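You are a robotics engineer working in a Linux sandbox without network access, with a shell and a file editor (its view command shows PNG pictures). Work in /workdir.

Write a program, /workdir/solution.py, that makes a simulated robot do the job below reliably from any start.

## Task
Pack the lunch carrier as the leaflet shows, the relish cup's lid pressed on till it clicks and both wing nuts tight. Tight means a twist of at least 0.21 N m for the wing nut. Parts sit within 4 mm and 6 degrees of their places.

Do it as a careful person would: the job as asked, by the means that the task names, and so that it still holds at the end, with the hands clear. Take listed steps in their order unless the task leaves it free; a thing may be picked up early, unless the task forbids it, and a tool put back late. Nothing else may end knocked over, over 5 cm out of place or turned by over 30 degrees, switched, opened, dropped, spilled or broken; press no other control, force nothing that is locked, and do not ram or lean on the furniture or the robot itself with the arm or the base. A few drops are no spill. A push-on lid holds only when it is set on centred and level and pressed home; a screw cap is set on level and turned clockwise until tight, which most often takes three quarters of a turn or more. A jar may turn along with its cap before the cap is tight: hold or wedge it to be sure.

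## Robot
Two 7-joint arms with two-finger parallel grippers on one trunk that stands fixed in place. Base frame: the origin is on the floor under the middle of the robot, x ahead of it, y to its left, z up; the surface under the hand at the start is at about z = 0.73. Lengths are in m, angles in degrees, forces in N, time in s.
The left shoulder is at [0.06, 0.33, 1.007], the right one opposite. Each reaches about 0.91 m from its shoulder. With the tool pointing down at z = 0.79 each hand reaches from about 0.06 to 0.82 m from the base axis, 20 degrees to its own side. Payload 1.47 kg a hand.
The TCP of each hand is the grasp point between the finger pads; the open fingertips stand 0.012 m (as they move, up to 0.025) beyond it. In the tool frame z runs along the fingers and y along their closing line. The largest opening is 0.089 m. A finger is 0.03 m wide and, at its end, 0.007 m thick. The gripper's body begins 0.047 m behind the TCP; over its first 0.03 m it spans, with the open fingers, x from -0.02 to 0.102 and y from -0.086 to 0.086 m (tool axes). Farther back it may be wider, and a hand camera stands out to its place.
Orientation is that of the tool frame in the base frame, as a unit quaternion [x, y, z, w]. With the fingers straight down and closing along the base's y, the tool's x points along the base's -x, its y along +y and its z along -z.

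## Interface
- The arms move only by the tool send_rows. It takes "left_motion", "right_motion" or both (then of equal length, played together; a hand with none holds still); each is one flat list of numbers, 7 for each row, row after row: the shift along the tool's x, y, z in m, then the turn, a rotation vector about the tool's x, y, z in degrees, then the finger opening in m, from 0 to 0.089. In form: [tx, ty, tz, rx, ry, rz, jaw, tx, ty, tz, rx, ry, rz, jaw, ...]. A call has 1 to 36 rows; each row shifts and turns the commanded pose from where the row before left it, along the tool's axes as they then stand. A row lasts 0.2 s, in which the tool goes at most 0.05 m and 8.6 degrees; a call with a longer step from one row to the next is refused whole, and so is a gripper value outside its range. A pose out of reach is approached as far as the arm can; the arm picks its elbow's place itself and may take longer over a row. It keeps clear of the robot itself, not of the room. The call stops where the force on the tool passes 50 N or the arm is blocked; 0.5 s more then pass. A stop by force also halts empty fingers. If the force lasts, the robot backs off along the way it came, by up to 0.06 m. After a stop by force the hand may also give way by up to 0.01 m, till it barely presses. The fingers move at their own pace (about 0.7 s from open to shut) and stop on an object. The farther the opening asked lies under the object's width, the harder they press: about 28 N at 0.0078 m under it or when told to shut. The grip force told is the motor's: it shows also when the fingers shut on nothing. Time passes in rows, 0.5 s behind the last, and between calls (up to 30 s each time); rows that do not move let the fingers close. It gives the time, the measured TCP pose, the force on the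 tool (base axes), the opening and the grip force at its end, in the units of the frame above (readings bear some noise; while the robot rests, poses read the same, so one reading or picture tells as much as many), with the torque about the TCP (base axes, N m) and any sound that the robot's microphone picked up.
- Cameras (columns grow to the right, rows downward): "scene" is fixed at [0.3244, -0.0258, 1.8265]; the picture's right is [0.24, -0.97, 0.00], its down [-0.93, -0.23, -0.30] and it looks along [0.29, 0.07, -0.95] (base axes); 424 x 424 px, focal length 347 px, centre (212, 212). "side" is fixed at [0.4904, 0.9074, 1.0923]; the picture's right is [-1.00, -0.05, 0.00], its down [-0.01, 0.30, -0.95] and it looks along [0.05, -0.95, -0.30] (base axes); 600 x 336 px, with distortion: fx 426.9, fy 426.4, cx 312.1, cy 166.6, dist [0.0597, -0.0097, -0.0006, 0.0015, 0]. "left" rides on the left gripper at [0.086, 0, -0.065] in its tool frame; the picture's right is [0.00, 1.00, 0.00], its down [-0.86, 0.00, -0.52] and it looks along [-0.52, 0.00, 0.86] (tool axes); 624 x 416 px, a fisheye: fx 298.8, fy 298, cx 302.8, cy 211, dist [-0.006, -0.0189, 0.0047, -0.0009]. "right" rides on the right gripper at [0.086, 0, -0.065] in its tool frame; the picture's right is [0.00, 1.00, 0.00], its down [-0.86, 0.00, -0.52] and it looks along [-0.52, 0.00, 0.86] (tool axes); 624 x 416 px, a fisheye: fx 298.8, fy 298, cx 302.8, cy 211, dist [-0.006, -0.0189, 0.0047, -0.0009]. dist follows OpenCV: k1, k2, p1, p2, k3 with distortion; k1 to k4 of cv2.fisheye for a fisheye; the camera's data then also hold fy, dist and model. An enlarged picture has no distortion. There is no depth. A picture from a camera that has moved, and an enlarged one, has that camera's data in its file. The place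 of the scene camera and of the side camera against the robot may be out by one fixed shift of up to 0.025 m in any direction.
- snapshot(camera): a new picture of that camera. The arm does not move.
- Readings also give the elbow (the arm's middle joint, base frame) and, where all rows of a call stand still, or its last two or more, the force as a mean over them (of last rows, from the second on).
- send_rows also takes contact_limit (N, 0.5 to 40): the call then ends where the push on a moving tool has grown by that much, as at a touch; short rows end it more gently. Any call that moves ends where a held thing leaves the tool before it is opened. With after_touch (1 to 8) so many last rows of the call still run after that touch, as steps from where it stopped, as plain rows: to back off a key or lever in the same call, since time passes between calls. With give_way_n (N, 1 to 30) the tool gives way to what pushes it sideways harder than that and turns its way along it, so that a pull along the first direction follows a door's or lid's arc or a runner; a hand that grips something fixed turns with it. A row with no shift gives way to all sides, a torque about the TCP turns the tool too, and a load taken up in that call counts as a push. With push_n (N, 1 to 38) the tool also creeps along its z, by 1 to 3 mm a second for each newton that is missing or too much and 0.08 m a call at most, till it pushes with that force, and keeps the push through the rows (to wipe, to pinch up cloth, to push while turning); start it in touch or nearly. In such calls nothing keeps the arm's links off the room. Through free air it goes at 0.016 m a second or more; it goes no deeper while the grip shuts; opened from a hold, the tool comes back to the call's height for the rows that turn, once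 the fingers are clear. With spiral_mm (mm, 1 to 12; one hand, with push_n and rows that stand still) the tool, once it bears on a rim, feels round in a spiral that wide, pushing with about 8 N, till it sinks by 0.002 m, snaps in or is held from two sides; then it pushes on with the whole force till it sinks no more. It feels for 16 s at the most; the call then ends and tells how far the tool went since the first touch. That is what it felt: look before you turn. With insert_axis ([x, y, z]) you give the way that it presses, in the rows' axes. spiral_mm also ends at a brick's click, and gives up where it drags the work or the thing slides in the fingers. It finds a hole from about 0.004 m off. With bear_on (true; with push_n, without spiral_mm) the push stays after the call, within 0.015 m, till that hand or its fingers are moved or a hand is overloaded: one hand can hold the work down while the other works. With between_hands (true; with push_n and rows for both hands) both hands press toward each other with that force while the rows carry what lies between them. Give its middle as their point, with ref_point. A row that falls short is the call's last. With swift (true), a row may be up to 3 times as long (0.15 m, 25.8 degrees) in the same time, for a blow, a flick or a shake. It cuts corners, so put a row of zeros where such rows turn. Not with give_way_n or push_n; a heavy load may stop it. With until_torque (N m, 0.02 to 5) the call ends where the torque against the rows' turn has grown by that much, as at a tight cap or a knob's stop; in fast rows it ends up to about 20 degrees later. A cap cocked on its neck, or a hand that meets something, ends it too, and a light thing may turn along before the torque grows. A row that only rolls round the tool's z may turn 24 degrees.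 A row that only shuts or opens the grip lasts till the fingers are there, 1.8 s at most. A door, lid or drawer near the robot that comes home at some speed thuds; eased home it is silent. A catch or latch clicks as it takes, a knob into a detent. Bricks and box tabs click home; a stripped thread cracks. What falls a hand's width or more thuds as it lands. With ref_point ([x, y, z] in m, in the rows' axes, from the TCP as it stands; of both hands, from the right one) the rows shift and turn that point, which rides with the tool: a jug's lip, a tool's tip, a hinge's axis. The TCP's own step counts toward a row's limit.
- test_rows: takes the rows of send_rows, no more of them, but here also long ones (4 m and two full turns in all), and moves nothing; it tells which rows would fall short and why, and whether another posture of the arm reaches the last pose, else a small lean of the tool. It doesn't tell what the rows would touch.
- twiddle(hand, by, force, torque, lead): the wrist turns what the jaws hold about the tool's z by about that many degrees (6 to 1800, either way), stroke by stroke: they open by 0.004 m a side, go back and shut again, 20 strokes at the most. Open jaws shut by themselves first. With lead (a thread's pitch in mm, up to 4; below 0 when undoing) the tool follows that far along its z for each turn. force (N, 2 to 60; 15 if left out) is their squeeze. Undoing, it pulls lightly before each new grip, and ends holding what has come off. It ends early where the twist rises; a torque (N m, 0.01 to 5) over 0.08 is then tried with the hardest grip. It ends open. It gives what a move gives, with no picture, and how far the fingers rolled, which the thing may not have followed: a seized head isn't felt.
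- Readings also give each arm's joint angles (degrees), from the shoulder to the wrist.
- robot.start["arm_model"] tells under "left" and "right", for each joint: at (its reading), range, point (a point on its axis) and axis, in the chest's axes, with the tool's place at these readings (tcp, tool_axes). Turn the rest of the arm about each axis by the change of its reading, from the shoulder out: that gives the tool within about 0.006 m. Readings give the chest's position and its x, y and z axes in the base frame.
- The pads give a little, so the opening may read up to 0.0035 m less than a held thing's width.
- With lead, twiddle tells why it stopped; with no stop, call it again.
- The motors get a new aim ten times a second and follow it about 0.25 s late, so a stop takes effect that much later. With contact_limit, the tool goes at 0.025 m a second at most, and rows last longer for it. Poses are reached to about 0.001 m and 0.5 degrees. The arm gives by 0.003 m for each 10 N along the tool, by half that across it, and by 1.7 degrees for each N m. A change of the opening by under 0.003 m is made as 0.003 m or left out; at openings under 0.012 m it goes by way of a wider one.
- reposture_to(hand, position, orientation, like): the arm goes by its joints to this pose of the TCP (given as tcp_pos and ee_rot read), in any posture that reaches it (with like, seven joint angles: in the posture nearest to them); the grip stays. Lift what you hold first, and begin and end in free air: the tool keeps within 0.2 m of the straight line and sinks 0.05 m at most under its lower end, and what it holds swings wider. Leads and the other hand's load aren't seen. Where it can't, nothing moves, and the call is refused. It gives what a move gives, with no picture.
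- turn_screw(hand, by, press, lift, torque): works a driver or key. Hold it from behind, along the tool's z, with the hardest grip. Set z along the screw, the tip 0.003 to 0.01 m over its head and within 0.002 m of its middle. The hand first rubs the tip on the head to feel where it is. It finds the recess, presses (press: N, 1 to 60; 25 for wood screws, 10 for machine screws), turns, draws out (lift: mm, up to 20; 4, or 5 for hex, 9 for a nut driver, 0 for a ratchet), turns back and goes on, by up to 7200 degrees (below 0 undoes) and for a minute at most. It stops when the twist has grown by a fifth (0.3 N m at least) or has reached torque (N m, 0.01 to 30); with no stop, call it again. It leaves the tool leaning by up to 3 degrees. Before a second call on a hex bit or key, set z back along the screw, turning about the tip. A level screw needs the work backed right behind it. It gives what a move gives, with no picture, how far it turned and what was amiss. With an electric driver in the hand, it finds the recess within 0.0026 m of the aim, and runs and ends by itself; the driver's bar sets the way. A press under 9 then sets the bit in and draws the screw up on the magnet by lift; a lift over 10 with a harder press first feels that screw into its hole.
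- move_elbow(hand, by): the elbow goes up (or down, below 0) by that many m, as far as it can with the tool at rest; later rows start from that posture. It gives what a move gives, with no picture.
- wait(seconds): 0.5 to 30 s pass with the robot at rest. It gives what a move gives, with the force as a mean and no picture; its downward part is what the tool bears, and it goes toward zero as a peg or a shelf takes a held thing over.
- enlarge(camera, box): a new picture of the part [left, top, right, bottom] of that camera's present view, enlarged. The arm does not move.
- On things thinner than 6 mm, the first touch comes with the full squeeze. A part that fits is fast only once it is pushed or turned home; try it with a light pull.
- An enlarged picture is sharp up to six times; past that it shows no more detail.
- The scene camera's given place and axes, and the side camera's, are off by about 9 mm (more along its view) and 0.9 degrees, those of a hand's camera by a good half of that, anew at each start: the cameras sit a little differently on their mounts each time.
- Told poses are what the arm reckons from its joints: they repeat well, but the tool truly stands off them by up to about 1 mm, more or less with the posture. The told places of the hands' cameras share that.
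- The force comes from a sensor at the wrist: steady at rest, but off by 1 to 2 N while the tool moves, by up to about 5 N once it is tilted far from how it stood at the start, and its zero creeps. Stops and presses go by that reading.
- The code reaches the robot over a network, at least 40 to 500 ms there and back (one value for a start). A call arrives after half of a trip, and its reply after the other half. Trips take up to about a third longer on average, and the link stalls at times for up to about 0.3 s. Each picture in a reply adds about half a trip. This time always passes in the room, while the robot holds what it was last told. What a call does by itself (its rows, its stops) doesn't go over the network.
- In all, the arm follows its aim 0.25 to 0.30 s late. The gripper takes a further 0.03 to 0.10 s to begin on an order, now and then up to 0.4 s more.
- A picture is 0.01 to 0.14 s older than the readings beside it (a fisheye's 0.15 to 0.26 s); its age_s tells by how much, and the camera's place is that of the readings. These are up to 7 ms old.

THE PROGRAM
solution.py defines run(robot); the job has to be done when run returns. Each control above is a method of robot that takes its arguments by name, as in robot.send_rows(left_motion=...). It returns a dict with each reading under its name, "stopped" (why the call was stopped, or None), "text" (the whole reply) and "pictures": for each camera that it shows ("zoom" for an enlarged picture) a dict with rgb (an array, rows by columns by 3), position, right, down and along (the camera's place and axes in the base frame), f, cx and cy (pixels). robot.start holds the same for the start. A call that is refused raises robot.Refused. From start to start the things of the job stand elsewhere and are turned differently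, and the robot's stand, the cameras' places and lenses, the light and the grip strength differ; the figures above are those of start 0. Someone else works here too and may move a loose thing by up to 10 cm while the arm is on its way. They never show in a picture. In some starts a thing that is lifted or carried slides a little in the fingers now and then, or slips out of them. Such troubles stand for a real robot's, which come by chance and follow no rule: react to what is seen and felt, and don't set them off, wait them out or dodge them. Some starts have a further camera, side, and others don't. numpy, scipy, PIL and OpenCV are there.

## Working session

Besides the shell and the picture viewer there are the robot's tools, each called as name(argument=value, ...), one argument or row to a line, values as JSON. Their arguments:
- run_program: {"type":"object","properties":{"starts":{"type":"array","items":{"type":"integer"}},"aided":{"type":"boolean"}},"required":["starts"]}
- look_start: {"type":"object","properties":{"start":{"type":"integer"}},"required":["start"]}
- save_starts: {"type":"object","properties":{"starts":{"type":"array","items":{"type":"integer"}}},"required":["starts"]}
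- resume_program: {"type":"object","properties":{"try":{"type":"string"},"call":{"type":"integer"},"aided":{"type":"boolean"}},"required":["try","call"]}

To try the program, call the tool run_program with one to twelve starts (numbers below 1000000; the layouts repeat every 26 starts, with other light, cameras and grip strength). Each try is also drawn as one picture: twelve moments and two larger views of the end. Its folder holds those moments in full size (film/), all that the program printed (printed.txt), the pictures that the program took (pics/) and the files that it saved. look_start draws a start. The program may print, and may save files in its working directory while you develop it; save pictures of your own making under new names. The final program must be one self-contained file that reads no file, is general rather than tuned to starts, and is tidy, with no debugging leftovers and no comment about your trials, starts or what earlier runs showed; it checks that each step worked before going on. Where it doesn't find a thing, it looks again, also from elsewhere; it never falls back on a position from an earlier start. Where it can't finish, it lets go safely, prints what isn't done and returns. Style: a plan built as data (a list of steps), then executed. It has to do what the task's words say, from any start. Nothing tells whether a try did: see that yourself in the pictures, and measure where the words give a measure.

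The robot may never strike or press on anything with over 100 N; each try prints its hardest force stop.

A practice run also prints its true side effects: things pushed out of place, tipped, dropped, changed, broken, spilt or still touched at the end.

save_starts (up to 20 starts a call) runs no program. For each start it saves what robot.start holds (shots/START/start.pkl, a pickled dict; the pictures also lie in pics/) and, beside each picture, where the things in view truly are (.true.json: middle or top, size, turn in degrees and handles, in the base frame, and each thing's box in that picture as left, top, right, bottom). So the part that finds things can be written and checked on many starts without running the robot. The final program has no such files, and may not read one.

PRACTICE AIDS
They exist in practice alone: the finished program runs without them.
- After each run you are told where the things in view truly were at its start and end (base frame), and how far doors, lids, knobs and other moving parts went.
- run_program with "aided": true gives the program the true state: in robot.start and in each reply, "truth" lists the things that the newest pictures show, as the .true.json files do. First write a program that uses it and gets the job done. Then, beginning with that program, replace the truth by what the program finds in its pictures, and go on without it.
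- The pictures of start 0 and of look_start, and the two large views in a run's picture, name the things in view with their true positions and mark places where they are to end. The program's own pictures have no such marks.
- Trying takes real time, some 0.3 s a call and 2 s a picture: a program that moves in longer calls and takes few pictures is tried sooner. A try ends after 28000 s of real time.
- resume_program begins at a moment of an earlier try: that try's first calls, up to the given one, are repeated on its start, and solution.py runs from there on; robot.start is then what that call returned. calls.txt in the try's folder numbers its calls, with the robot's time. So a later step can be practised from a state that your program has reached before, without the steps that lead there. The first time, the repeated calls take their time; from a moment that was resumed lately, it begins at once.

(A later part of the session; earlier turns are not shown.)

```bash
cd /workdir && cat src/10_geometry* src/20_gripper* src/25_parts*
```

```text
import functools
import itertools
import re
from dataclasses import dataclass

import cv2
import numpy as np
from scipy.spatial.transform import Rotation

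MM = 0.001
X, Y, Z = np.eye(3)


# ---------------------------------------------------------------- geometry

def unit(v):
    return np.asarray(v, float) / (np.linalg.norm(v, axis=-1, keepdims=True) + 1e-12)


def rot(axis, degrees):
    return Rotation.from_rotvec(unit(axis) * degrees, degrees=True).as_matrix()


def pose(place=(0, 0, 0), axes=np.eye(3)):
    T = np.eye(4)
    T[:3, :3], T[:3, 3] = axes, place
    return T


def turn(axis, degrees):
    return pose(axes=rot(axis, degrees))


def inv(T):
    return pose(-T[:3, :3].T @ T[:3, 3], T[:3, :3].T)


def carry(T, points):
    return np.asarray(points, float) @ T[:3, :3].T + T[:3, 3]


def shifted(T, by):
    return pose(by) @ T


def twist(v):
    return pose(v[:3], Rotation.from_rotvec(v[3:]).as_matrix())


def untwist(T):
    return np.r_[T[:3, 3], Rotation.from_matrix(T[:3, :3]).as_rotvec()]


def gap(A, B):
    """Distance (m) and angle (degrees) between two poses."""
    v = untwist(inv(A) @ B)
    return np.linalg.norm(v[:3]), np.degrees(np.linalg.norm(v[3:]))


def angle_between(a, b):
    return np.degrees(np.arccos(np.clip(unit(a) @ unit(b), -1, 1)))


def wrap(degrees, period=360):
    return (degrees + period / 2) % period - period / 2


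def yaw_of(T):
    return np.degrees(np.arctan2(T[1, 0], T[0, 0]))


def tilt_of(T):
    return np.degrees(np.arccos(np.clip(T[2, 2], -1, 1)))


def level(place, yaw):
    return pose(place, rot(Z, yaw))


def levelled(T):
    return level(T[:3, 3], yaw_of(T))


def flat(v):
    return np.array([v[0], v[1], 0.0])


def blend(A, B, share):
    v = untwist(inv(A) @ B)
    return A @ twist(v * share)


def leeway(shift, rise, tilt, yaw):
    """How far a fit may leave its guess, in mm and degrees of the thing's own axes."""
    return np.r_[np.array([shift, shift, rise]) * MM, np.radians([tilt, tilt, yaw])] + 1e-7


def grid(*axes):
    return np.stack(np.meshgrid(*axes, indexing="ij"), -1).reshape(-1, len(axes))


def span(half, step):
    n = int(round(half / step))
    return np.arange(-n, n + 1) * step


class Convex:
    """A convex solid: the points with normals @ point <= offsets."""

    def __init__(self, normals, offsets):
        self.normals, self.offsets = normals, offsets

    def blocks(self, eye, points):
        rays = points - eye
        rates = rays @ self.normals.T + 1e-12
        cuts = (self.offsets - self.normals @ eye) / rates
        enter, leave = np.where(rates < 0, cuts, 0).max(1), np.where(rates > 0, cuts, 1).min(1)
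        return (np.minimum(leave, 1) - np.maximum(enter, 0)) * np.linalg.norm(rays, axis=1) > 0.4 * MM


class Box(Convex):
    """A solid box, given by its ranges in mm."""

    def __init__(self, x, y, z):
        self.low, self.high = np.sort(np.array([x, y, z], float) * MM, axis=1).T
        super().__init__(np.vstack([np.eye(3), -np.eye(3)]), np.r_[self.high, -self.low])

    def distance(self, points):
        out = np.maximum(self.low - points, points - self.high)
        return np.linalg.norm(np.maximum(out, 0), axis=1) + np.minimum(out.max(1), 0)

    def skin(self, step=6 * MM):
        points = grid(*[np.linspace(a, b, int((b - a) / step) + 2) for a, b in zip(self.low, self.high)])
        return points[self.distance(points) > -1e-6]


class Plate(Convex):
    """A convex polygon in the xz plane, with a thickness to both sides; given in mm."""

    def __init__(self, corners, half):
        self.corners = np.array([(x, y, z) for y in (-half, half) for x, z in corners]) * MM
        ring = self.corners[:len(corners)]
        normals = unit(np.cross(np.roll(ring, -1, 0) - ring, Y))
        normals *= np.sign(((ring - ring.mean(0)) * normals).sum(1))[:, None]
        super().__init__(np.vstack([normals, Y, -Y]), np.r_[(normals * ring).sum(1), half * MM, half * MM])

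    def skin(self):
        return self.corners


class Drum:
    """A solid upright cylinder, given in mm."""

    def __init__(self, radius, z, x=0):
        self.radius, self.z, self.centre = radius * MM, np.array(z) * MM, np.array([x * MM, 0])

    def blocks(self, eye, points):
        rays = points - eye + 1e-12
        start = eye[:2] - self.centre
        a, b = (rays[:, :2] ** 2).sum(1), rays[:, :2] @ start
        root = np.sqrt(np.maximum(b * b - a * (start @ start - self.radius ** 2), 0))
        ends = np.sort((self.z[:, None] - eye[2]) / rays[:, 2], axis=0)
        enter, leave = np.maximum((-b - root) / a, ends[0]), np.minimum((-b + root) / a, ends[1])
        return (np.minimum(leave, 1) - np.maximum(enter, 0)) * np.linalg.norm(rays, axis=1) > 0.4 * MM

    def skin(self, step=6 * MM):
        a = np.linspace(0, 2 * np.pi, int(2 * np.pi * self.radius / step) + 4, endpoint=False)
        ring = self.centre + self.radius * np.c_[np.cos(a), np.sin(a)]
        heights = np.linspace(*self.z, int(np.ptp(self.z) / step) + 2)
        return np.vstack([np.c_[ring, np.full(len(a), z)] for z in heights])


class Bowl(Drum):
    """A drum that can be seen into from above, within the inner radius and down to its floor."""

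    def __init__(self, radius, z, inner, floor):
        super().__init__(radius, z)
        self.inner, self.floor = inner * MM, floor * MM

    def blocks(self, eye, points):
        mouth = eye + (points - eye) * (self.z[1] - eye[2]) / (points[:, 2:] - eye[2] + 1e-12)
        within = np.maximum(np.hypot(*mouth[:, :2].T), np.hypot(*points[:, :2].T)) < self.inner
        return super().blocks(eye, points) & ~(within & (points[:, 2] > self.floor))


def hidden(solids, eye, points):
    out = np.zeros(len(points), bool)
    for solid in solids:
        out |= solid.blocks(eye, points)
    return out


# Outlines are arrays with a row for each point: its place, then its tangent. They are given in mm.

def arc(centre, radius, n, start=0, end=360):
    a = np.radians(start + (np.arange(n) + 0.5) * (end - start) / n)
    out = np.c_[np.cos(a), np.sin(a), 0 * a]
    return np.c_[(centre + radius * out) * MM, np.cross(Z, out)]


def line(a, b, n):
    a, b = np.array(a, float), np.array(b, float)
    return np.c_[(a + (np.arange(n)[:, None] + 0.5) / n * (b - a)) * MM, np.tile(unit(b - a), (n, 1))]


def flanks(eye, x, radius, z, n):
    """The two side lines of an upright cylinder, as seen from eye."""
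    to = eye[:2] / MM - (x, 0)
    far = np.linalg.norm(to)
    if far < 1.5 * radius:
        return np.zeros((0, 6))
    angles = np.arctan2(to[1], to[0]) + np.array([-1, 1]) * np.arccos(radius / far)
    feet = [(x + radius * np.cos(a), radius * np.sin(a)) for a in angles]
    return np.vstack([line((*foot, z[0]), (*foot, z[1]), n) for foot in feet])


def near_arc(eye, radius, z, n):
    """The part of a circle round the z axis that faces the eye."""
    far = np.hypot(*eye[:2]) / MM
    if far < 1.15 * radius:
        return np.zeros((0, 6))
    middle, half = np.degrees(np.arctan2(eye[1], eye[0])), np.degrees(np.arccos(radius / far))
    return arc((0, 0, z), radius, n, middle - half, middle + half)


def placed(T, outline):
    return np.c_[carry(T, outline[:, :3]), outline[:, 3:] @ T[:3, :3].T]


# ---------------------------------------------------------------- the gripper

WIDE_OPEN = 0.089
CAMERA_MOUNT = pose((0.0864, 0, -0.0644), rot(Y, -31.15) @ rot(Z, 90))


def fingertip(opening):
    """How far the fingertips stand beyond the TCP; the linkage draws them back as it opens."""
    return np.sqrt(0.055 ** 2 - (opening / 2 - 0.0089) ** 2) - 0.0305


def finger_solids(opening, margin=0.0):
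    inner, tip, m = opening / 2 / MM, fingertip(opening) / MM, margin
    return [Box((-wide - m, wide + m), (side * (inner + near - m), side * (inner + far + m)), (back, tip - short + m))
            for side in (-1, 1)
            for wide, near, far, back, short in ((15.8, 0, 7, tip - 40, 0), (8, 0, 14, tip - 40, 10),
                                                 (17, 0, 23, -50, 37), (12, 0, 44, -85, 52))]


BODY_SOLIDS = [Box((-24, 24), (-53, 53), (-75, -46)), Box((-31, 31), (-53, 53), (-115, -75)),
               Box((-42, 42), (-53, 53), (-200, -115)), Box((-59, -30), (-20, 20), (-125, -76))]
CAMERA_SOLIDS = [Box((70, 112), (-20, 20), (-100, -52)), Box((30, 80), (-12, 12), (-135, -80))]


def finger_outline(opening):
    """The edges of the fingers that the hand's own camera sees against the background."""
    tip, parts = fingertip(opening) / MM - 0.2, []
    for side in (-1, 1):
        def at(x, out, back):
            return x, side * (opening / 2 / MM + out), tip - back

        parts += [line(at(-14.6, 0.05, 3), at(-14.6, 0.05, 33), 16), line(at(15.8, 3, 1), at(15.8, 5.2, 1), 4),
                  line(at(15.8, 7.06, 3), at(15.8, 7.06, 10), 6), line(at(-11, 0.05, 0), at(11, 0.05, 0), 10),
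                  line(at(7.6, 14.1, 16), at(7.6, 14.1, 35), 12), line(at(7.6, 11.5, 9.87), at(7.6, 13.5, 9.87), 4)]
    return np.vstack(parts)


# ---------------------------------------------------------------- the parts (own axes: z up from the foot, in mm)

SIDES = (-1, 1)
ROD_X, ROD_TOP = 74, 200


class Shape:
    """What a part looks like. plan is a flat outline by which it is searched for, period its symmetry in degrees
    (0 if it is round), patch some points of its own colour, grain (mm) the size of its details."""

    period, colour, solids, grain = 180, None, [], 2.0
    marks = np.zeros((1, 3))

    @property
    def leeway(self):
        return leeway(4, 4, 3, 4 if self.period else 0)

    def edges(self, eye):
        return self.plan

    def outline(self, eye):
        edges = self.edges(eye)
        return edges[~hidden(self.solids, eye, edges[:, :3])]

    def skin(self):
        return np.vstack([solid.skin() for solid in self.solids])


class Rod(Shape):
    """The threaded end of a rod, with its axes at the tip."""

    name, period, grain, leeway = "rod", 0, 0.3, leeway(1, 1, 0, 0)
    profile = [(2, 0), (2.45, -1)] + [ring for k in range(1, 7) for ring in ((3.02, -k - 0.5), (2.55, -k - 1))]

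    def edges(self, eye):
        front = np.degrees(np.arctan2(eye[1], eye[0]))
        if angle_between(eye, Z) < 60:
            return np.vstack([arc((0, 0, 0), 2, 20), arc((0, 0, -1.8), 3.03, 12, front + 100, front + 260),
                              flanks(eye, 0, 3.03, (-13, -3), 7), flanks(eye, 0, 3, (-40, -17), 4),
                              near_arc(eye, 3, -13.8, 6)])
        across = rot(Z, front) @ Y
        teeth = [line(s * r * across + z * Z, s * r2 * across + z2 * Z, 5 if z == 0 else 1)
                 for s in SIDES for (r, z), (r2, z2) in zip(self.profile, self.profile[1:])]
        top = front if eye[2] < 0 else front + 180
        return np.vstack(teeth + [arc((0, 0, 0), 2, 14, top - 70, top + 70)]
                         + [arc((0, 0, z), r, 3, front - 60, front + 60) for r, z in self.profile[2::2]])


class Frame(Shape):
    name, leeway = "frame", leeway(4, 1, 0, 4)
    plan = np.vstack([arc((0, 0, 3), 60, 20, a, a + 140) for a in (20, 200)]
                     + [line((s * 62, t * 13, 3), (s * 85, t * 13, 3), 6) for s in SIDES for t in SIDES]
                     + [line((s * 86, -11, 3), (s * 86, 11, 3), 6) for s in SIDES])
    solids = ([Drum(59.5, (0, 2.5)), Box((-85.5, 85.5), (-12.5, 12.5), (0, 2.5))]
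              + [Drum(2.7, (0, ROD_TOP), s * ROD_X) for s in SIDES])

    def edges(self, eye):
        return np.vstack([self.plan] + [flanks(eye, s * ROD_X, 3, (15, ROD_TOP - 2), 10) for s in SIDES])


class Pan(Shape):
    marks = grid([-ROD_X, ROD_X], [0], [28]) * MM
    plan = np.vstack([arc((0, 0, 41), 56.1, 44), arc((0, 0, 41), 52.1, 44)]
                     + [arc((s * ROD_X, 0, 34), 4.12, 12) for s in SIDES]
                     + [arc((s * ROD_X, 0, 34), 10.97, 16, 90 * (1 - s) - 115, 90 * (1 - s) + 115) for s in SIDES]
                     + [line((s * 58, t * 8.9, 34), (s * 66, t * 8.9, 34), 3) for s in SIDES for t in SIDES])
    patch = np.vstack([arc((s * ROD_X, 0, 34), 7.5, 12) for s in SIDES])[:, :3]
    solids = ([Bowl(55.6, (4, 40.7), 52, 6), Drum(51, (0, 4))] + [Drum(10.7, (28, 33.8), s * ROD_X) for s in SIDES]
              + [Box((s * 55, s * 70), (-8.7, 8.7), (28, 33.8)) for s in SIDES])

    def __init__(self, name, colour):
        self.name, self.colour = name, colour

    def edges(self, eye):
        return np.vstack([self.plan, flanks(eye, 0, 55.7, (8, 26), 4), near_arc(eye, 55.7, 4.4, 12)])


class Cup(Shape):
    name, period, colour = "relish cup", 0, (150, 50, 80)
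    plan = np.vstack([arc((0, 0, 24), 22.95, 32), arc((0, 0, 24), 20.4, 32)])
    patch = arc((0, 0, 20), 9, 16)[:, :3]
    solids = [Drum(22.8, (1, 23.8))]

    def edges(self, eye):
        return np.vstack([self.plan, flanks(eye, 0, 23, (4, 22), 6), near_arc(eye, 23, 2, 16)])


class CupLid(Shape):
    name, period, colour = "relish cup lid", 0, (210, 95, 30)
    plan = arc((0, 0, 11.1), 26.45, 48)
    patch = arc((0, 0, 12), 14, 16)[:, :3]
    solids = [Drum(26.2, (0, 10.9))]

    def edges(self, eye):
        return np.vstack([self.plan, flanks(eye, 0, 26.5, (1, 10), 4), near_arc(eye, 26.5, 0, 20)])


class PanLid(Shape):
    name, period, colour = "pan lid", 0, (200, 190, 170)
    plan = arc((0, 0, 7.9), 55.9, 64)
    patch = arc((0, 0, 8), 38, 24)[:, :3]
    solids = [Drum(55.5, (4, 7.7)), Drum(51, (0, 4)), Drum(10.5, (8, 24)), Drum(12.2, (24, 26.8))]

    def edges(self, eye):
        return np.vstack([self.plan, arc((0, 0, 27), 12.4, 24), flanks(eye, 0, 10.7, (10, 22), 4),
                          near_arc(eye, 10.7, 8.7, 12)])


class Handle(Shape):
    name, colour = "handle", (140, 75, 55)
    marks = grid([-ROD_X, ROD_X], [0], [31]) * MM
    plan = np.vstack([line((-84, s * 12, 35), (84, s * 12, 35), 28) for s in SIDES]
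                     + [line((s * 85.9, -11, 35), (s * 85.9, 11, 35), 8) for s in SIDES]
                     + [arc((s * ROD_X, 0, 35), 4, 16) for s in SIDES])
    patch = line((-16, 0, 73), (16, 0, 73), 12)[:, :3]
    solids = ([Box((-85.7, 85.7), (-11.8, 11.8), (31, 34.8)), Box((-20.5, 20.5), (-5.5, 5.5), (66.5, 77.5)),
               Box((-32, 32), (-2.5, 2.5), (69, 75))]
              + [Box((s * 81, s * 85.7), (-11.8, 11.8), (0, 31)) for s in SIDES]
              + [Drum(2.6, (35, 70), s * 30) for s in SIDES])

    def edges(self, eye):
        to = eye / MM - (0, 0, 72)
        angles = np.arctan2(to[2], to[1]) + np.array(SIDES) * np.arccos(min(1, 7.4 / np.hypot(*to[1:])))
        wood = [line((-12, y, 72 + z), (12, y, 72 + z), 8) for y, z in 7.4 * np.c_[np.cos(angles), np.sin(angles)]]
        for s in SIDES:
            middle = np.degrees(np.arctan2(to[1], -to[2])) + 180 * (s * to[0] > 21)
            end = pose((s * 21.4 * MM, 0, 72 * MM), rot(Y, 90))
            wood.append(placed(end, arc(0, 6.3, 14, middle - 65, middle + 65)))
        return np.vstack([self.plan] + wood + [flanks(eye, s * 30, 2.9, (42, 62), 4) for s in SIDES])


class Nut(Shape):
    colour, grain, leeway = (145, 105, 35), 0.9, leeway(4, 4, 5, 10)
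    wing = [(4.6, 0.3), (11, 0.3), (16, 7.1), (16, 16.3), (14.3, 18.7), (10.8, 18.7), (8.3, 17.1), (4.6, 7.6)]
    patch = grid([-13, -11, -9, 9, 11, 13], [0], [7, 10, 13]) * MM

    def __init__(self, name):
        self.name = name
        self.solids = [Drum(6.85, (0.1, 8.9))] + [Plate([(s * x * 0.99, z) for x, z in self.wing], 1.75) for s in SIDES]
        self.fixed = np.vstack(
            [arc((0, 0, z), 7, 8, a, a + 130) for z in (0, 9) for a in (25, 205)]
            + [line((s * a[0], y, a[1]), (s * b[0], y, b[1]), n) for s in SIDES for y in (-1.88, 1.88)
               for a, b, n in zip(self.wing, self.wing[1:], (2, 5, 6, 1, 2, 1, 6))]
            + [line((s * 6.75, y, 1), (s * 6.75, y, 8), 3) for s in SIDES for y in (-1.95, 1.95)])

    def edges(self, eye):
        return np.vstack([self.fixed, flanks(eye, 0, 7, (0.5, 8.5), 4)] + [arc((0, 0, z), 3.27, 12) for z in (0, 9)])


ROD, FRAME, CUP, CUP_LID, PAN_LID, HANDLE = Rod(), Frame(), Cup(), CupLid(), PanLid(), Handle()
NUTS = [Nut("first wing nut"), Nut("second wing nut")]
BLUE, YELLOW = Pan("blue pan", (40, 60, 140)), Pan("yellow pan", (215, 165, 35))
GREEN, RED = Pan("green pan", (60, 120, 70)), Pan("red pan", (160, 40, 35))
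```

```bash
cd /workdir && cat src/30_vision*
```

```text
# ---------------------------------------------------------------- pictures and model fitting

def sample(image, pixels):
    flat_pixels = np.clip(pixels.reshape(-1, 2), -9, 9999).astype(np.float32)
    count = len(flat_pixels)
    rows = np.resize(flat_pixels, (count // 1024 + 1, 1024, 2))
    values = cv2.remap(image, rows, None, cv2.INTER_LINEAR, borderMode=cv2.BORDER_REPLICATE)
    return values.reshape(-1, *image.shape[2:])[:count].reshape(*pixels.shape[:-1], *image.shape[2:])


def edge_field(image, blur):
    """Edge directions as doubled angles, of length near 1 on clear edges and near 0 elsewhere."""
    image = cv2.GaussianBlur(image, (0, 0), max(0.5, blur / 2))
    gx, gy = (cv2.Sobel(image, cv2.CV_32F, *d, scale=1 / 8) for d in ((1, 0), (0, 1)))
    xx, yy, xy = (cv2.GaussianBlur(v.sum(2), (0, 0), blur) for v in (gx * gx, gy * gy, gx * gy))
    return np.dstack([xx - yy, 2 * xy]) / (xx + yy + 9 / max(1, blur) ** 1.5)[..., None]


def doubled(n):
    return np.stack([n[..., 0] ** 2 - n[..., 1] ** 2, 2 * n[..., 0] * n[..., 1]], -1)


def peaks(scores, count, apart):
    """The (row, column) of the highest few peaks of a map."""
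    scores, found = scores.copy(), []
    for _ in range(count):
        row, column = np.unravel_index(scores.argmax(), scores.shape)
        found.append((row, column))
        cv2.circle(scores, (int(column), int(row)), apart, -9, -1)
    return found


class View:
    """A hand camera's picture, with the poses of the tool and the camera when it was taken."""

    def __init__(self, picture, mount, opening):
        axes = Rotation.from_matrix(np.c_[picture["right"], picture["down"], picture["along"]]).as_matrix()
        self.tool = pose(picture["position"], axes) @ inv(CAMERA_MOUNT)
        self.camera = self.tool @ mount
        self.opening = opening
        self.rgb = picture["rgb"]
        self.focal = np.array([picture["f"], picture.get("fy", picture["f"])])
        self.centre = np.array([picture["cx"], picture["cy"]]) - 0.5
        self.lens = picture["dist"] if picture.get("model") == "fisheye" else None
        self.size = np.array(self.rgb.shape[1::-1])
        self.image = cv2.GaussianBlur(16 * np.sqrt(self.rgb.astype(np.float32) + 4), (0, 0), 0.8)
        self.fields, self.screens = {}, []

    @property
    def eye(self):
        return self.camera[:3, 3]

    def project(self, points):
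        p = carry(inv(self.camera), points)
        if self.lens is None:
            return self.centre + self.focal * p[..., :2] / np.maximum(p[..., 2:], 1e-4)
        r = np.linalg.norm(p[..., :2], axis=-1, keepdims=True) + 1e-12
        a = np.arctan2(r, p[..., 2:])
        bent = a * np.polyval([*self.lens[::-1], 1], np.minimum(a, 1.5) ** 2)
        return self.centre + self.focal * p[..., :2] / r * bent

    def scale(self, point):
        """Pixels for each metre at a point."""
        return self.focal[0] / np.linalg.norm(point - self.eye)

    def inside(self, pixels, border=3):
        return ((pixels > border) & (pixels < self.size - border)).all(-1)

    def behind_hand(self, points):
        back = inv(self.tool)
        solids = finger_solids(self.opening, 0.5) + BODY_SOLIDS[:2]
        return hidden(solids, carry(back, self.eye), carry(back, points))

    def clear(self, points, own=None):
        """Which points are in the picture, and behind neither the hand nor a screen (shape, pose) other than own."""
        keep = self.inside(self.project(points)) & ~self.behind_hand(points)
        for shape, at in self.screens:
            if shape is not own:
                keep &= ~hidden(shape.solids, carry(inv(at), self.eye), carry(inv(at), points))
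        return keep

    def normals(self, outline):
        pixels = self.project(outline[..., :3])
        along = unit(self.project(outline[..., :3] + 1e-4 * outline[..., 3:]) - pixels)
        return pixels, along[..., ::-1] * (1, -1)

    def colour(self, points):
        """The middle colour of those points that are in sight, or None."""
        points = points[self.clear(points)]
        return np.median(sample(self.rgb, self.project(points)), axis=0) if len(points) > 2 else None

    def field(self, blur):
        blur = round(2 * max(blur, 0.5)) / 2
        if blur not in self.fields:
            self.fields[blur] = edge_field(self.image, blur)
        return self.fields[blur]

    def agreement(self, outline, blur):
        """For each outline point, how well the picture has an edge along it (1 at best, 0 by chance)."""
        pixels, n = self.normals(outline)
        return (sample(self.field(blur), pixels) * doubled(n)).sum(-1) * self.inside(pixels)

    def edges(self, outline, reach):
        """The clearest near edge across each outline point: its pixel, the normal, and whether there is one."""
        pixels, n = self.normals(outline)
        steps = span(reach + 1, 0.5)
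        across = pixels[:, None] + steps[:, None] * n[:, None]
        profile = sum(sample(self.image, across + k * n[:, None, ::-1] * (1, -1)) for k in (-1.5, 0, 1.5)) / 3
        slope = np.linalg.norm(profile[:, 2:] - profile[:, :-2], axis=2)
        before, here, after, steps = slope[:, :-2], slope[:, 1:-1], slope[:, 2:], steps[2:-2]
        merit = np.where((here >= before) & (here > after) & (here > 2), np.sqrt(here), 0)
        merit = merit * np.exp(-(steps / reach) ** 2)
        best = np.arange(len(outline)), merit.argmax(1)
        bend = np.minimum(before[best] - 2 * here[best] + after[best], -1e-6)
        offset = steps[best[1]] + np.clip(0.25 * (before[best] - after[best]) / bend, -0.5, 0.5)
        return pixels + offset[:, None] * n, n, (merit[best] > 0) & self.inside(pixels)


def solve(misses, x, sigma, soft):
    """Robust Gauss-Newton: makes misses(x) (pixels) small, while x stays within about sigma of zero."""
    for _ in range(5):
        r = misses(x)
        slopes = np.column_stack([(misses(x + 1e-6 * e) - r) / 1e-6 for e in np.eye(len(x))])
        weighted = slopes.T / (1 + (r / soft) ** 2)
        x = x - np.linalg.solve(weighted @ slopes + np.diag(sigma ** -2.0), weighted @ r + x * sigma ** -2.0)
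    return x


def seen_outline(shape, T, view):
    outline = shape.outline(carry(inv(T), view.eye))
    return outline[view.clear(carry(T, outline[:, :3]), shape)]


def match(shape, T, views):
    """How well the views show the shape at T: near 1 if they do, near 0 if not."""
    parts = [v.agreement(placed(T, seen_outline(shape, T, v)), 1) for v in views]
    values = np.concatenate(parts)
    return values.sum() / max(len(values), 30)


def refine(shape, guess, views, sigma, reaches=(2.0, 1.2, 0.7, 0.4)):
    """Draws a pose onto the edges in the views; reaches are the search widths in mm, round by round."""
    x = np.zeros(6)
    for reach in reaches:
        T, marks = guess @ twist(x), []
        for view in views:
            outline = seen_outline(shape, T, view)
            if len(outline) > 5:
                width = max(2.0, reach * MM * view.scale(carry(T, outline[:, :3].mean(0))))
                pixels, n, found = view.edges(placed(T, outline), width)
                marks.append((view, outline[found, :3], pixels[found], n[found]))
        if not marks:
            break

        def misses(v):
            at = guess @ twist(v)
            return np.concatenate([((w.project(carry(at, p)) - q) * n).sum(1) for w, p, q, n in marks])

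        x = solve(misses, x, sigma, max(0.7, width / 4))
    return guess @ twist(x)


def search(shape, poses, shifts, view, blur, keep=4, points=60):
    """Tries each pose at each shift and gives the best few that differ; blur (mm) is how loosely they must fit."""
    found = []
    for T in poses:
        middle = shifted(T, shifts.mean(0))
        outline = shape.outline(carry(inv(middle), view.eye))
        if np.ptp(shifts, axis=0).max() < 0.05:
            outline = seen_outline(shape, middle, view)
        if len(outline) < 8:
            continue
        outline = placed(T, outline[np.linspace(0, len(outline) - 1, min(points, len(outline))).astype(int)])
        width = blur * MM * view.scale(outline[:, :3].mean(0) + shifts.mean(0))
        scores = view.agreement(outline + np.c_[shifts, 0 * shifts][:, None], width).mean(1)
        for _ in range(keep):
            i = scores.argmax()
            found.append((scores[i], shifted(T, shifts[i])))
            scores[np.linalg.norm(shifts - shifts[i], axis=1) < 4 * blur * MM] = -1
    best = []
    for _, T in sorted(found, key=lambda f: -f[0]):
        if all(gap(T, B)[0] > 3 * blur * MM or gap(T, B)[1] > 25 for B in best):
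            best.append(T)
        if len(best) == keep:
            break
    return best


def find_mount(views):
    """The camera's true place on the hand, from the fingers in its pictures; and how well they fit."""
    outlines = [placed(view.tool, finger_outline(view.opening)) for view in views]
    mount, offset = CAMERA_MOUNT, np.zeros(3)
    for half, step in ((24 * MM, 3 * MM), (3 * MM, 0.75 * MM)):
        shifts = offset + grid(*[span(half, step)] * 3)
        scores = 0
        for view, outline in zip(views, outlines):
            view.camera = view.tool @ CAMERA_MOUNT
            moves = np.c_[shifts @ view.tool[:3, :3].T, 0 * shifts][:, None]
            scores = scores + view.agreement(outline - moves, 0.5 * step * view.scale(view.tool[:3, 3])).mean(1)
        offset = shifts[np.argmax(scores)]
    x, rough = np.zeros(6), shifted(CAMERA_MOUNT, offset)

    def misses(v):
        for view in views:
            view.camera = view.tool @ rough @ twist(v)
        return np.concatenate([((view.project(outline[:, :3]) - q) * n).sum(1) * found
                               for view, outline, (q, n, found) in zip(views, outlines, marks)])

    for reach in (8, 5, 3, 2):
        for view in views:
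            view.camera = view.tool @ rough @ twist(x)
        marks = [view.edges(outline, reach) for view, outline in zip(views, outlines)]
        x = solve(misses, x, leeway(10, 10, 0.6, 0.6), max(0.7, reach / 4))
    found = np.concatenate([m[2] for m in marks])
    return rough @ twist(x), np.mean(found & (np.abs(misses(x)) < 0.8))
```

```bash
cd /workdir && cat src/35_finding* src/40_hand* src/45_grips*
```

```text
# ---------------------------------------------------------------- finding parts

TABLE_Z, BOARD_Z = 0.730, 0.738
CELL = 1.5 * MM
NUT_RESTS = [(np.eye(4), 180)] + [(pose((0, 9.5 * MM, 7 * MM), rot(X, 90) @ rot(Z, roll)), 360) for roll in (-17, 0, 17)]


def overhead(view, z):
    """The table's width round the camera as a map on the plane at height z: its points and their pixels."""
    xs, ys = np.arange(0.36, 0.96, CELL), view.eye[1] + span(0.45, CELL)
    points = np.dstack([*np.meshgrid(xs, ys), np.full((len(ys), len(xs)), z)])
    return points, view.project(points)


def tint(rgb):
    logs = np.log(np.asarray(rgb, float) + 12)
    return logs - logs.mean(-1, keepdims=True)


def right_colour(shape, T, view):
    seen = None if shape.colour is None else view.colour(carry(T, shape.patch))
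    if seen is None:
        return shape.colour is None
    rivals = [BLUE, YELLOW, GREEN, RED] if isinstance(shape, Pan) else [shape]
    off = {rival: np.linalg.norm(tint(seen) - tint(rival.colour)) for rival in rivals}
    return off[shape] < 0.6 and off[shape] == min(off.values())


def yaws(shape, step):
    return np.arange(0, shape.period or step, step)


def best_fit(shape, guesses, view, reaches):
    """The best of the guesses once each is drawn onto the picture: (match, pose)."""
    fits = [refine(shape, T, [view], shape.leeway, reaches) for T in guesses]
    return max([(match(shape, T, [view]), T) for T in fits], key=lambda fit: fit[0], default=(0, None))


def spot(shape, view, z):
    """Searches a whole picture for a part that stands at about the height z: (match, pose)."""
    points, pixels = overhead(view, z + shape.plan[0, 2])
    edges = edge_field(sample(view.image, pixels), 1.5) * view.inside(pixels)[..., None]
    half, scores = int(0.09 / CELL), -1
    for yaw in yaws(shape, 5):
        plan = placed(turn(Z, yaw), shape.plan)
        column, row = np.round(plan[:, :2] / CELL).astype(int).T + half
        stencil = np.zeros((2 * half + 1, 2 * half + 1, 2), np.float32)
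        np.add.at(stencil, (row, column), -doubled(plan[:, 3:5]) / len(plan))
        scores = np.maximum(scores, sum(cv2.filter2D(edges[..., k], -1, stencil[..., k],
                                                     borderType=cv2.BORDER_CONSTANT) for k in (0, 1)))
    shifts = grid(span(3 * MM, 1.5 * MM), span(3 * MM, 1.5 * MM), [0])
    guesses = [T for at in peaks(scores, 6, 16) for T in
               search(shape, [level((*points[at][:2], z), yaw) for yaw in yaws(shape, 4)], shifts, view, 1.5, keep=1)]
    return best_fit(shape, [T for T in guesses if right_colour(shape, T, view)], view, (4, 3, 2, 1.5, 1))


def brass_blobs(view):
    """Places on the table where something small is yellower than its surroundings, the likeliest first."""
    points, pixels = overhead(view, BOARD_Z + 7 * MM)
    yellow = tint(sample(cv2.GaussianBlur(view.rgb, (0, 0), 0.8), pixels)) @ (0.3, 0.7, -1.0)
    levels = np.clip(80 * yellow + 80, 0, 255).astype(np.uint8)
    ground = cv2.morphologyEx(cv2.medianBlur(levels, 5), cv2.MORPH_OPEN,
                              cv2.getStructuringElement(cv2.MORPH_ELLIPSE, (21, 21)))
    scores = cv2.GaussianBlur((levels.astype(np.float32) - ground) * view.inside(pixels, 8), (0, 0), 4)
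    blobs = [points[at] for at in peaks(scores, 30, 16) if scores[at] > 5]
    return [p for p in blobs if 0.41 < p[0] < 0.87 and view.clear(p + 0.004 * grid(span(1, 1), span(1, 1), [0])).all()]


def nut_near(nut, point, view, reach):
    """Fits a nut, upright or on its side, within reach (mm) of a point: (match, pose)."""
    shifts = grid(span(reach * MM, 1 * MM), span(reach * MM, 1 * MM), [0])
    foot = (*point[:2], BOARD_Z)
    guesses = [T for rest, period in NUT_RESTS for T in
               search(nut, [level(foot, yaw) @ rest for yaw in range(0, period, 10)], shifts, view, 1.0, keep=2)]
    return best_fit(nut, guesses, view, (2, 1.5, 1, 0.7, 0.4))


def near_fit(shape, guess, view, reach, any_yaw=False):
    """Fits a part that is within reach (mm, and as many degrees) of a guess: (match, pose)."""
    step = min(reach / 4, shape.grain)
    angles = [0] if not shape.period else span(90, 5) if any_yaw else span(reach, reach / 3)
    turns = [pose(guess[:3, 3], rot(Z, a) @ guess[:3, :3]) for a in angles]
    shifts = grid(span(reach, step), span(reach, step), [0]) * MM
    guesses = search(shape, turns, shifts, view, step, keep=2)
    return best_fit(shape, [guess] + guesses, view, shape.grain * np.array([1.5, 1, 0.6, 0.35, 0.2]))


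def rod_near(tip, view, reach):
    """Fits a rod's tip that is seen within reach (mm) of a guess, without trying to tell its distance."""
    across = unit(np.cross(Z, view.eye - tip[:3, 3]))
    plane = np.array([across, np.cross(across, unit(view.eye - tip[:3, 3]))])
    guesses = search(ROD, [tip], grid(span(reach, 0.15), span(reach, 0.15)) @ plane * MM, view, 0.15, points=90)
    return best_fit(ROD, guesses, view, (0.3, 0.18, 0.1, 0.06))


def frame_from(guess, sightings):
    """The frame's pose that fits lines of sight (side, eye, a point on it) to its rod tips; and the worst miss."""
    def at(x):
        return level(guess[:3, 3] + x[:3], yaw_of(guess) + np.degrees(x[3]))

    def misses(x):
        return np.concatenate([np.cross(rod_tip(at(x), side)[:3, 3] - eye, unit(point - eye))
                               for side, eye, point in sightings]) / (0.2 * MM)

    x = solve(misses, np.zeros(4), np.array([0.02, 0.02, 0.7 * MM, 0.2]), soft=10)
    return at(x), np.abs(misses(x)).max() * 0.2 * MM


def rod_tip(frame, side):
    return frame @ pose((side * ROD_X * MM, 0, ROD_TOP * MM))


# ---------------------------------------------------------------- the arms

DOWN = turn(Y, 180)
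UPPER_ARM, FOREARM, WRIST_BACK, WRIST_OFFSET = 0.298, 0.351, 0.247, 0.076
LONGEST, ROLL_RANGE = 0.638, 150
HAND_SKIN = np.vstack([solid.skin(0.03) for solid in BODY_SOLIDS + CAMERA_SOLIDS])


class Trouble(Exception):
    """Something did not go as it should."""


class OutOfReach(Trouble):
    """No grip takes a part from where it is to where it should go."""


class Hand:
    """One arm with its gripper and camera. Poses are those of the TCP, as that camera's data reckon them."""

    def __init__(self, robot, side):
        self.robot, self.side, self.state = robot, side, robot.start
        model = robot.start["arm_model"][side]
        self.shoulder = np.add(robot.start["chest position"], model["point"][0])
        self.wrist_sense = np.sign(np.dot(model["axis"][6], model["tool_axes"][2]))
        self.outward = np.sign(self.shoulder[1])
        self.bias, self.mount, self.jaw = np.eye(4), CAMERA_MOUNT, WIDE_OPEN
        self.aim, self.rested = self.told, False
        self.load, self.hold, self.grip = None, None, None
        self.heard = []
        self.blank = View(robot.start["pictures"][side], CAMERA_MOUNT, WIDE_OPEN)

    def order(self, control, **arguments):
        self.state = control(**arguments)
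        self.heard += re.findall("heard: (.*)", self.state["text"])

    def read(self, name):
        return np.array(self.state[f"{self.side}_{name}"])

    @property
    def told(self):
        return pose(self.read("tcp_pos"), Rotation.from_quat(self.read("ee_rot")).as_matrix())

    @property
    def pose(self):
        return self.bias @ self.told

    @property
    def grips_something(self):
        return self.read("opening") > 1.2 * MM and self.read("grasp_force") > 2

    # What the arm can reach, reckoned with its elbow up.

    def arm(self, place, along):
        """For a TCP and a tool axis: the distance from shoulder to wrist, the forearm's direction, the elbow."""
        flange = place - WRIST_BACK * along - self.shoulder
        forearm = unit(flange)
        for _ in range(3):
            wrist = flange - WRIST_OFFSET * unit(forearm - along * (forearm @ along))
            length, across = np.linalg.norm(wrist), np.cross(Z, wrist)
            bend = np.degrees(np.arccos(min(1, (length ** 2 + FOREARM ** 2 - UPPER_ARM ** 2) / (2 * length * FOREARM))))
            forearm = rot(across, bend + 12.7) @ unit(wrist)
        return length, forearm, self.shoulder + wrist - FOREARM * rot(across, -12.7) @ forearm

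    def roll(self, T):
        """The angle of the wrist's last joint at a pose."""
        forearm = self.arm(T[:3, 3], T[:3, 2])[1]
        return np.degrees(np.arctan2(-forearm @ T[:3, 1], forearm @ T[:3, 0]))

    def posed(self, place, along, roll):
        forearm = self.arm(place, along)[1]
        x = rot(along, roll) @ unit(forearm - along * (forearm @ along))
        return pose(place, np.c_[x, np.cross(along, x), along])

    def strain(self, T):
        """0 for an easy pose, growing toward the arm's limits, and infinite beyond them."""
        along = T[:3, 2]
        length, forearm, _ = self.arm(T[:3, 3], along)
        bend, roll = angle_between(forearm, along), abs(self.roll(T))
        swivel = angle_between(np.cross(forearm, along), np.cross(forearm, -Z))
        ahead = (T[:3, 3] - WRIST_BACK * along)[0]
        if not (0.3 < length < LONGEST and 25 < bend < 135 and roll < ROLL_RANGE and swivel < 140 and ahead > 0.26):
            return np.inf
        return (max(0, length - 0.6) / 0.04 + max(0, 50 - bend) / 20 + max(0, swivel - 90) / 30
                + max(0, 0.36 - ahead) / 0.08 + 0.5 * (roll / ROLL_RANGE) ** 4)

    def bones(self, T):
        """Points along the arm, from the elbow to the gripper's body."""
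        elbow, flange = self.arm(T[:3, 3], T[:3, 2])[2], T[:3, 3] - WRIST_BACK * T[:3, 2]
        return np.vstack([np.linspace(elbow, flange, 8), np.linspace(flange, T[:3, 3] - 0.1 * T[:3, 2], 4)])

    def drawn_in(self, T):
        """The pose, drawn toward the shoulder as far as it takes to reach it."""
        while self.arm(T[:3, 3], T[:3, 2])[0] > LONGEST - 0.004:
            T = shifted(T, 0.003 * unit(flat(self.shoulder - T[:3, 3])))
        return T

    def raised(self, T, ceiling):
        """A pose over T at which the hand and its load are above the ceiling."""
        points = np.vstack([HAND_SKIN, grid([-0.016, 0.016], [-0.05, 0.05], [0.025])]
                           + ([carry(self.hold, self.load.skin)] if self.load else []))
        return self.drawn_in(shifted(T, max(0, ceiling - carry(T, points)[:, 2].min()) * Z))

    # Moving.

    def send(self, poses, **options):
        """Plays one row for each pose; False if the robot stopped on the way."""
        rows, self.rested = [], False
        for T in poses:
            T = inv(self.bias) @ T
            step, self.aim = untwist(inv(self.aim) @ T), T
            rows.append([*step[:3], *np.degrees(step[3:]), self.jaw])
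        for first in range(0, len(rows), 36):
            motion = {f"{self.side}_motion": np.ravel(rows[first:first + 36]).tolist()}
            self.order(self.robot.send_rows, **motion, **options)
            if self.state["stopped"]:
                self.aim = self.told
                return False
        return True

    def way(self, goals, stride):
        """Poses from the present aim through the goals, easing in and out, with the wrist kept off its stop."""
        poses, A = [], self.bias @ self.aim
        joint = self.wrist_sense * self.read("joint angles")[6]
        roll = joint + wrap(self.roll(A) - joint)
        for B in goals:
            distance, angle = gap(A, B)
            end = self.roll(B) if angle > 20 else roll + wrap(self.roll(B) - roll)
            for count in itertools.count(1 + int(max(distance / stride, angle / 6, abs(end - roll) / 6))):
                shares = np.linspace(0, 1, count + 1)[1:]
                shares -= 0.1 * np.sin(2 * np.pi * shares) * (count > 3)
                leg = [self.posed(A[:3, 3] + s * (B[:3, 3] - A[:3, 3]), unit(A[:3, 2] + s * (B[:3, 2] - A[:3, 2])),
                                  roll + s * (end - roll)) for s in shares]
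                if all(np.less(gap(P, Q), (0.048, 8.4)).all() for P, Q in zip([A] + leg, leg)):
                    break
            poses, A, roll = poses + leg, B, end
        return poses

    def go(self, *goals, stride=0.028):
        if not self.send(self.way(goals, stride)):
            raise Trouble(f"the {self.side} arm was stopped: {self.state['stopped']}")
        if gap(self.told, self.aim)[0] > 0.008:
            self.rest()
            if gap(self.told, self.aim)[0] > 0.005:
                self.aim = self.told

    def feel(self, goal, limit, stride=2 * MM):
        """Goes to a pose unless the hand or its load touches something first; True if it got there."""
        return self.send(self.way([goal], stride), contact_limit=limit)

    def line_up(self, goal, tolerance):
        """Comes down to a pose, making up for the friction in the joints; gives the pose that it had to ask for."""
        asked, marks = goal, carry(self.hold, self.load.marks) if self.load else np.zeros((1, 3))
        for _ in range(5):
            self.go(shifted(asked, 6 * MM * Z), asked, stride=4 * MM)
            self.rest()
            if np.linalg.norm((carry(goal, marks) - carry(self.pose, marks))[:, :2], axis=1).max() < tolerance:
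                break
            asked = asked @ blend(np.eye(4), inv(self.pose) @ goal, 0.7)
        return asked

    def bear_on(self, surface, force, until=lambda: False):
        """Comes down on what is at about that pose and presses it with a force, pushing it to neither side."""
        self.rest()
        zero = self.read("force")
        if self.feel(shifted(surface, -0.006 * Z), 3, stride=1 * MM):
            raise Trouble(f"the {self.side} hand finds nothing to press on")
        for _ in range(30):
            felt = self.read("force") - zero
            if felt[2] > force or until():
                return
            if self.pose[2, 3] < surface[2, 3] - 0.008:
                break
            self.send([shifted(self.bias @ self.aim, np.r_[0.5 * felt[:2], -2] * MM)])
        raise Trouble(f"what the {self.side} hand presses on gives way")

    def roll_by(self, degrees, step, **options):
        """Turns the fingers about their own axis, clockwise if they point down."""
        start = self.bias @ self.aim
        angles = np.linspace(0, degrees, 1 + int(np.ceil(abs(degrees) / step)))[1:]
        return self.send([start @ turn(Z, a) for a in angles], **options)

    def set_jaw(self, opening):
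        self.jaw = float(np.clip(opening, 0, WIDE_OPEN))
        self.send([self.bias @ self.aim])

    def lift_elbow(self):
        low = self.arm(self.pose[:3, 3], self.pose[:3, 2])[2][2] - self.read("elbow")[2]
        if low > 0.025:
            self.order(self.robot.move_elbow, hand=self.side, by=float(low))
            self.rested = False

    def rest(self):
        for _ in range(6):
            if self.rested:
                break
            before = self.told
            self.order(self.robot.wait, seconds=0.5)
            self.rested = np.less(gap(before, self.told), (0.3 * MM, 0.15)).all()

    # Looking.

    def view(self, picture):
        view = View(picture, self.mount, float(self.read("opening")))
        self.bias = view.tool @ inv(self.told)
        view.screens = [(self.load, view.tool @ self.hold)] if self.load else []
        return view

    def wide(self):
        self.rest()
        return self.view(self.robot.snapshot(camera=self.side)["pictures"][self.side])

    def zoom(self, box):
        self.rest()
        return self.view(self.robot.enlarge(camera=self.side, box=[int(v) for v in box])["pictures"]["zoom"])

    def lens(self, T):
        """What the camera would take in with the tool at T."""
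        lens = self.blank
        lens.tool, lens.camera, lens.opening = T, T @ self.mount, float(self.read("opening"))
        lens.screens = [(self.load, T @ self.hold)] if self.load else []
        return lens

    def sees(self, T, points):
        lens = self.lens(T)
        return lens.clear(points) & lens.inside(lens.project(points), 40)

    def look(self, points, margin=0.006):
        """An enlarged picture of the points and what is round them."""
        self.rest()
        lens = self.lens(self.pose)
        seen = carry(inv(lens.camera), points)
        slopes = np.clip(seen[:, :2] / np.maximum(seen[:, 2:], 0.01), (-1.4, -0.85), (1.4, 0.85))
        half = max(0.17, np.ptp(slopes, axis=0).max() / 2 + margin / max(0.05, seen[:, 2].mean()))
        square = (slopes.min(0) + slopes.max(0)) / 2 + half * grid(SIDES, SIDES)
        corners = np.sort(lens.project(carry(lens.camera, np.c_[square, np.ones(4)])), axis=0)
        return self.zoom([*np.clip(corners[1], 0, lens.size - 40), *np.clip(corners[2], 40, lens.size)])


# ---------------------------------------------------------------- ways to hold the parts

@dataclass(eq=False)
class Grip:
    """The tool's pose in a part's axes, the openings to come with and to hold by, and how unwelcome it is."""

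    at: np.ndarray
    opening: float
    shut: float
    cost: float


def tool_at(tip, yaw, lean=0, roll=0):
    """Fingers down at tip (mm), closing along y turned by yaw. A lean above 0 tips them so that the camera rises;
    a roll lifts one finger."""
    return level(np.array(tip) * MM, yaw) @ DOWN @ turn(Y, lean) @ turn(X, roll)


def grip(tool, width, spare, squeeze, cost=0.0, depth=0.0):
    """A grip with the fingertips depth beyond the pose tool, on something of that width (all in mm)."""
    at = tool @ pose((0, 0, depth * MM - fingertip(width * MM)))
    return Grip(at, (width + 2 * spare) * MM, max(0, width - squeeze) * MM, cost)


def wall_grips(at):
    return [grip(tool_at(rot(Z, side + off) @ (54, 0, 29), side + off + flip, lean), 4, 9, 10, abs(off) / 30 + abs(lean) / 20)
            for side, off, flip, lean in grid((90, 270), (0, -15, 15, -30, 30), (-90, 90), (0, -8, 8))]


def round_grips(height, width, spare, squeeze):
    return lambda at: [grip(tool_at((0, 0, height + 0.27 * abs(lean)), yaw, lean), width, spare, squeeze, abs(lean) / 20)
                       for yaw, lean in grid(range(0, 360, 20), (0, -8, 8, -16, 16))]


def wood_grips(at):
    return [grip(tool_at((0, 0, 72), yaw, lean, roll), 14.8, 10, 10, (abs(lean) + abs(roll)) / 20, depth=12)
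            for yaw, lean, roll in grid((0, 180), (0, -10, 10, -20, 20), (0, -10, 10, -20, 20))]


def face_grips(at):
    """Grips on the flat of an upright nut's wings."""
    return [grip(tool_at((0, 0, 10.5), yaw), 3.8, 6, 4) for yaw in (0, 180)]


def fingertip_presses(height):
    return lambda at: [grip(tool_at((0, 0, height), yaw), 0, 0, 0) for yaw in range(0, 360, 20)]


def leaning_presses():
    """Tool poses in which the shut fingers lean in from the side and touch the pan lid beside its knob."""
    tips = np.vstack([solid.skin() for solid in finger_solids(0) if solid.high[2] > 0.01])
    poses = [turn(Z, around) @ pose(0.04 * X) @ turn(Z, aside) @ turn(Y, lean) @ grip(tool_at(0 * Z, spin), 0, 0, 0).at
             for around, aside, lean, spin in grid(range(0, 360, 15), span(50, 25), (55, 68), (0, 90, 180, 270))]
    return [shifted(T, (8 * MM - carry(T, tips)[:, 2].min()) * Z) for T in poses]


def wing_grips(at):
    """Grips across a nut's wing tips, however it lies, with the fingertips just clear of what it lies on."""
    up, grips = at[2, :3], []
    floor = (NUTS[0].skin @ up).min() + 1 * MM
    corners = np.vstack([grid((-15.8, 15.8), (-23, 23), [0]), grid((-15.8, 15.8), (-28, 28), [-0.9])]) * MM
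    wing_ends = [grid([16 * side], (-1.9, 1.9), (10, 14)) * MM for side in SIDES]
    for yaw, lean, roll, aside in grid((90, 270), span(112.5, 7.5), span(18, 6), (-8, 0, 8)):
        tool = tool_at((0, 0, 12), yaw, lean, roll) @ pose((aside * MM, 0, 0))
        steep = -tool[:3, 2] @ up
        if steep > 0.86:
            depth = min(7 * MM, ((carry(tool, corners) @ up).min() - floor) / steep)
            bite = (depth - max(carry(inv(tool), end)[:, 2].min() for end in wing_ends)) / MM
            if bite > 0.5:
                cost = max(0, 4 - bite) + (roll / 18) ** 2 + 6 * (1 - steep) + abs(aside) / 80
                grips.append(grip(tool, 32, 5, 8, cost, depth / MM))
    return grips


def end_grips(at):
    """Grips on a lying nut from its foot to its wing tops."""
    middle, yaw = carry(at, 9.4 * MM * Z) / MM, np.degrees(np.arctan2(at[1, 2], at[0, 2])) + 90
    floor = carry(at, NUTS[0].skin)[:, 2].min() / MM + 1
    return [grip(inv(at) @ tool_at((*middle[:2], floor + 0.28 * abs(lean)), yaw + flip, lean), 18.7, 6, 8, abs(lean) / 10)
            for flip, lean in grid((0, 180), span(24, 6))]
```

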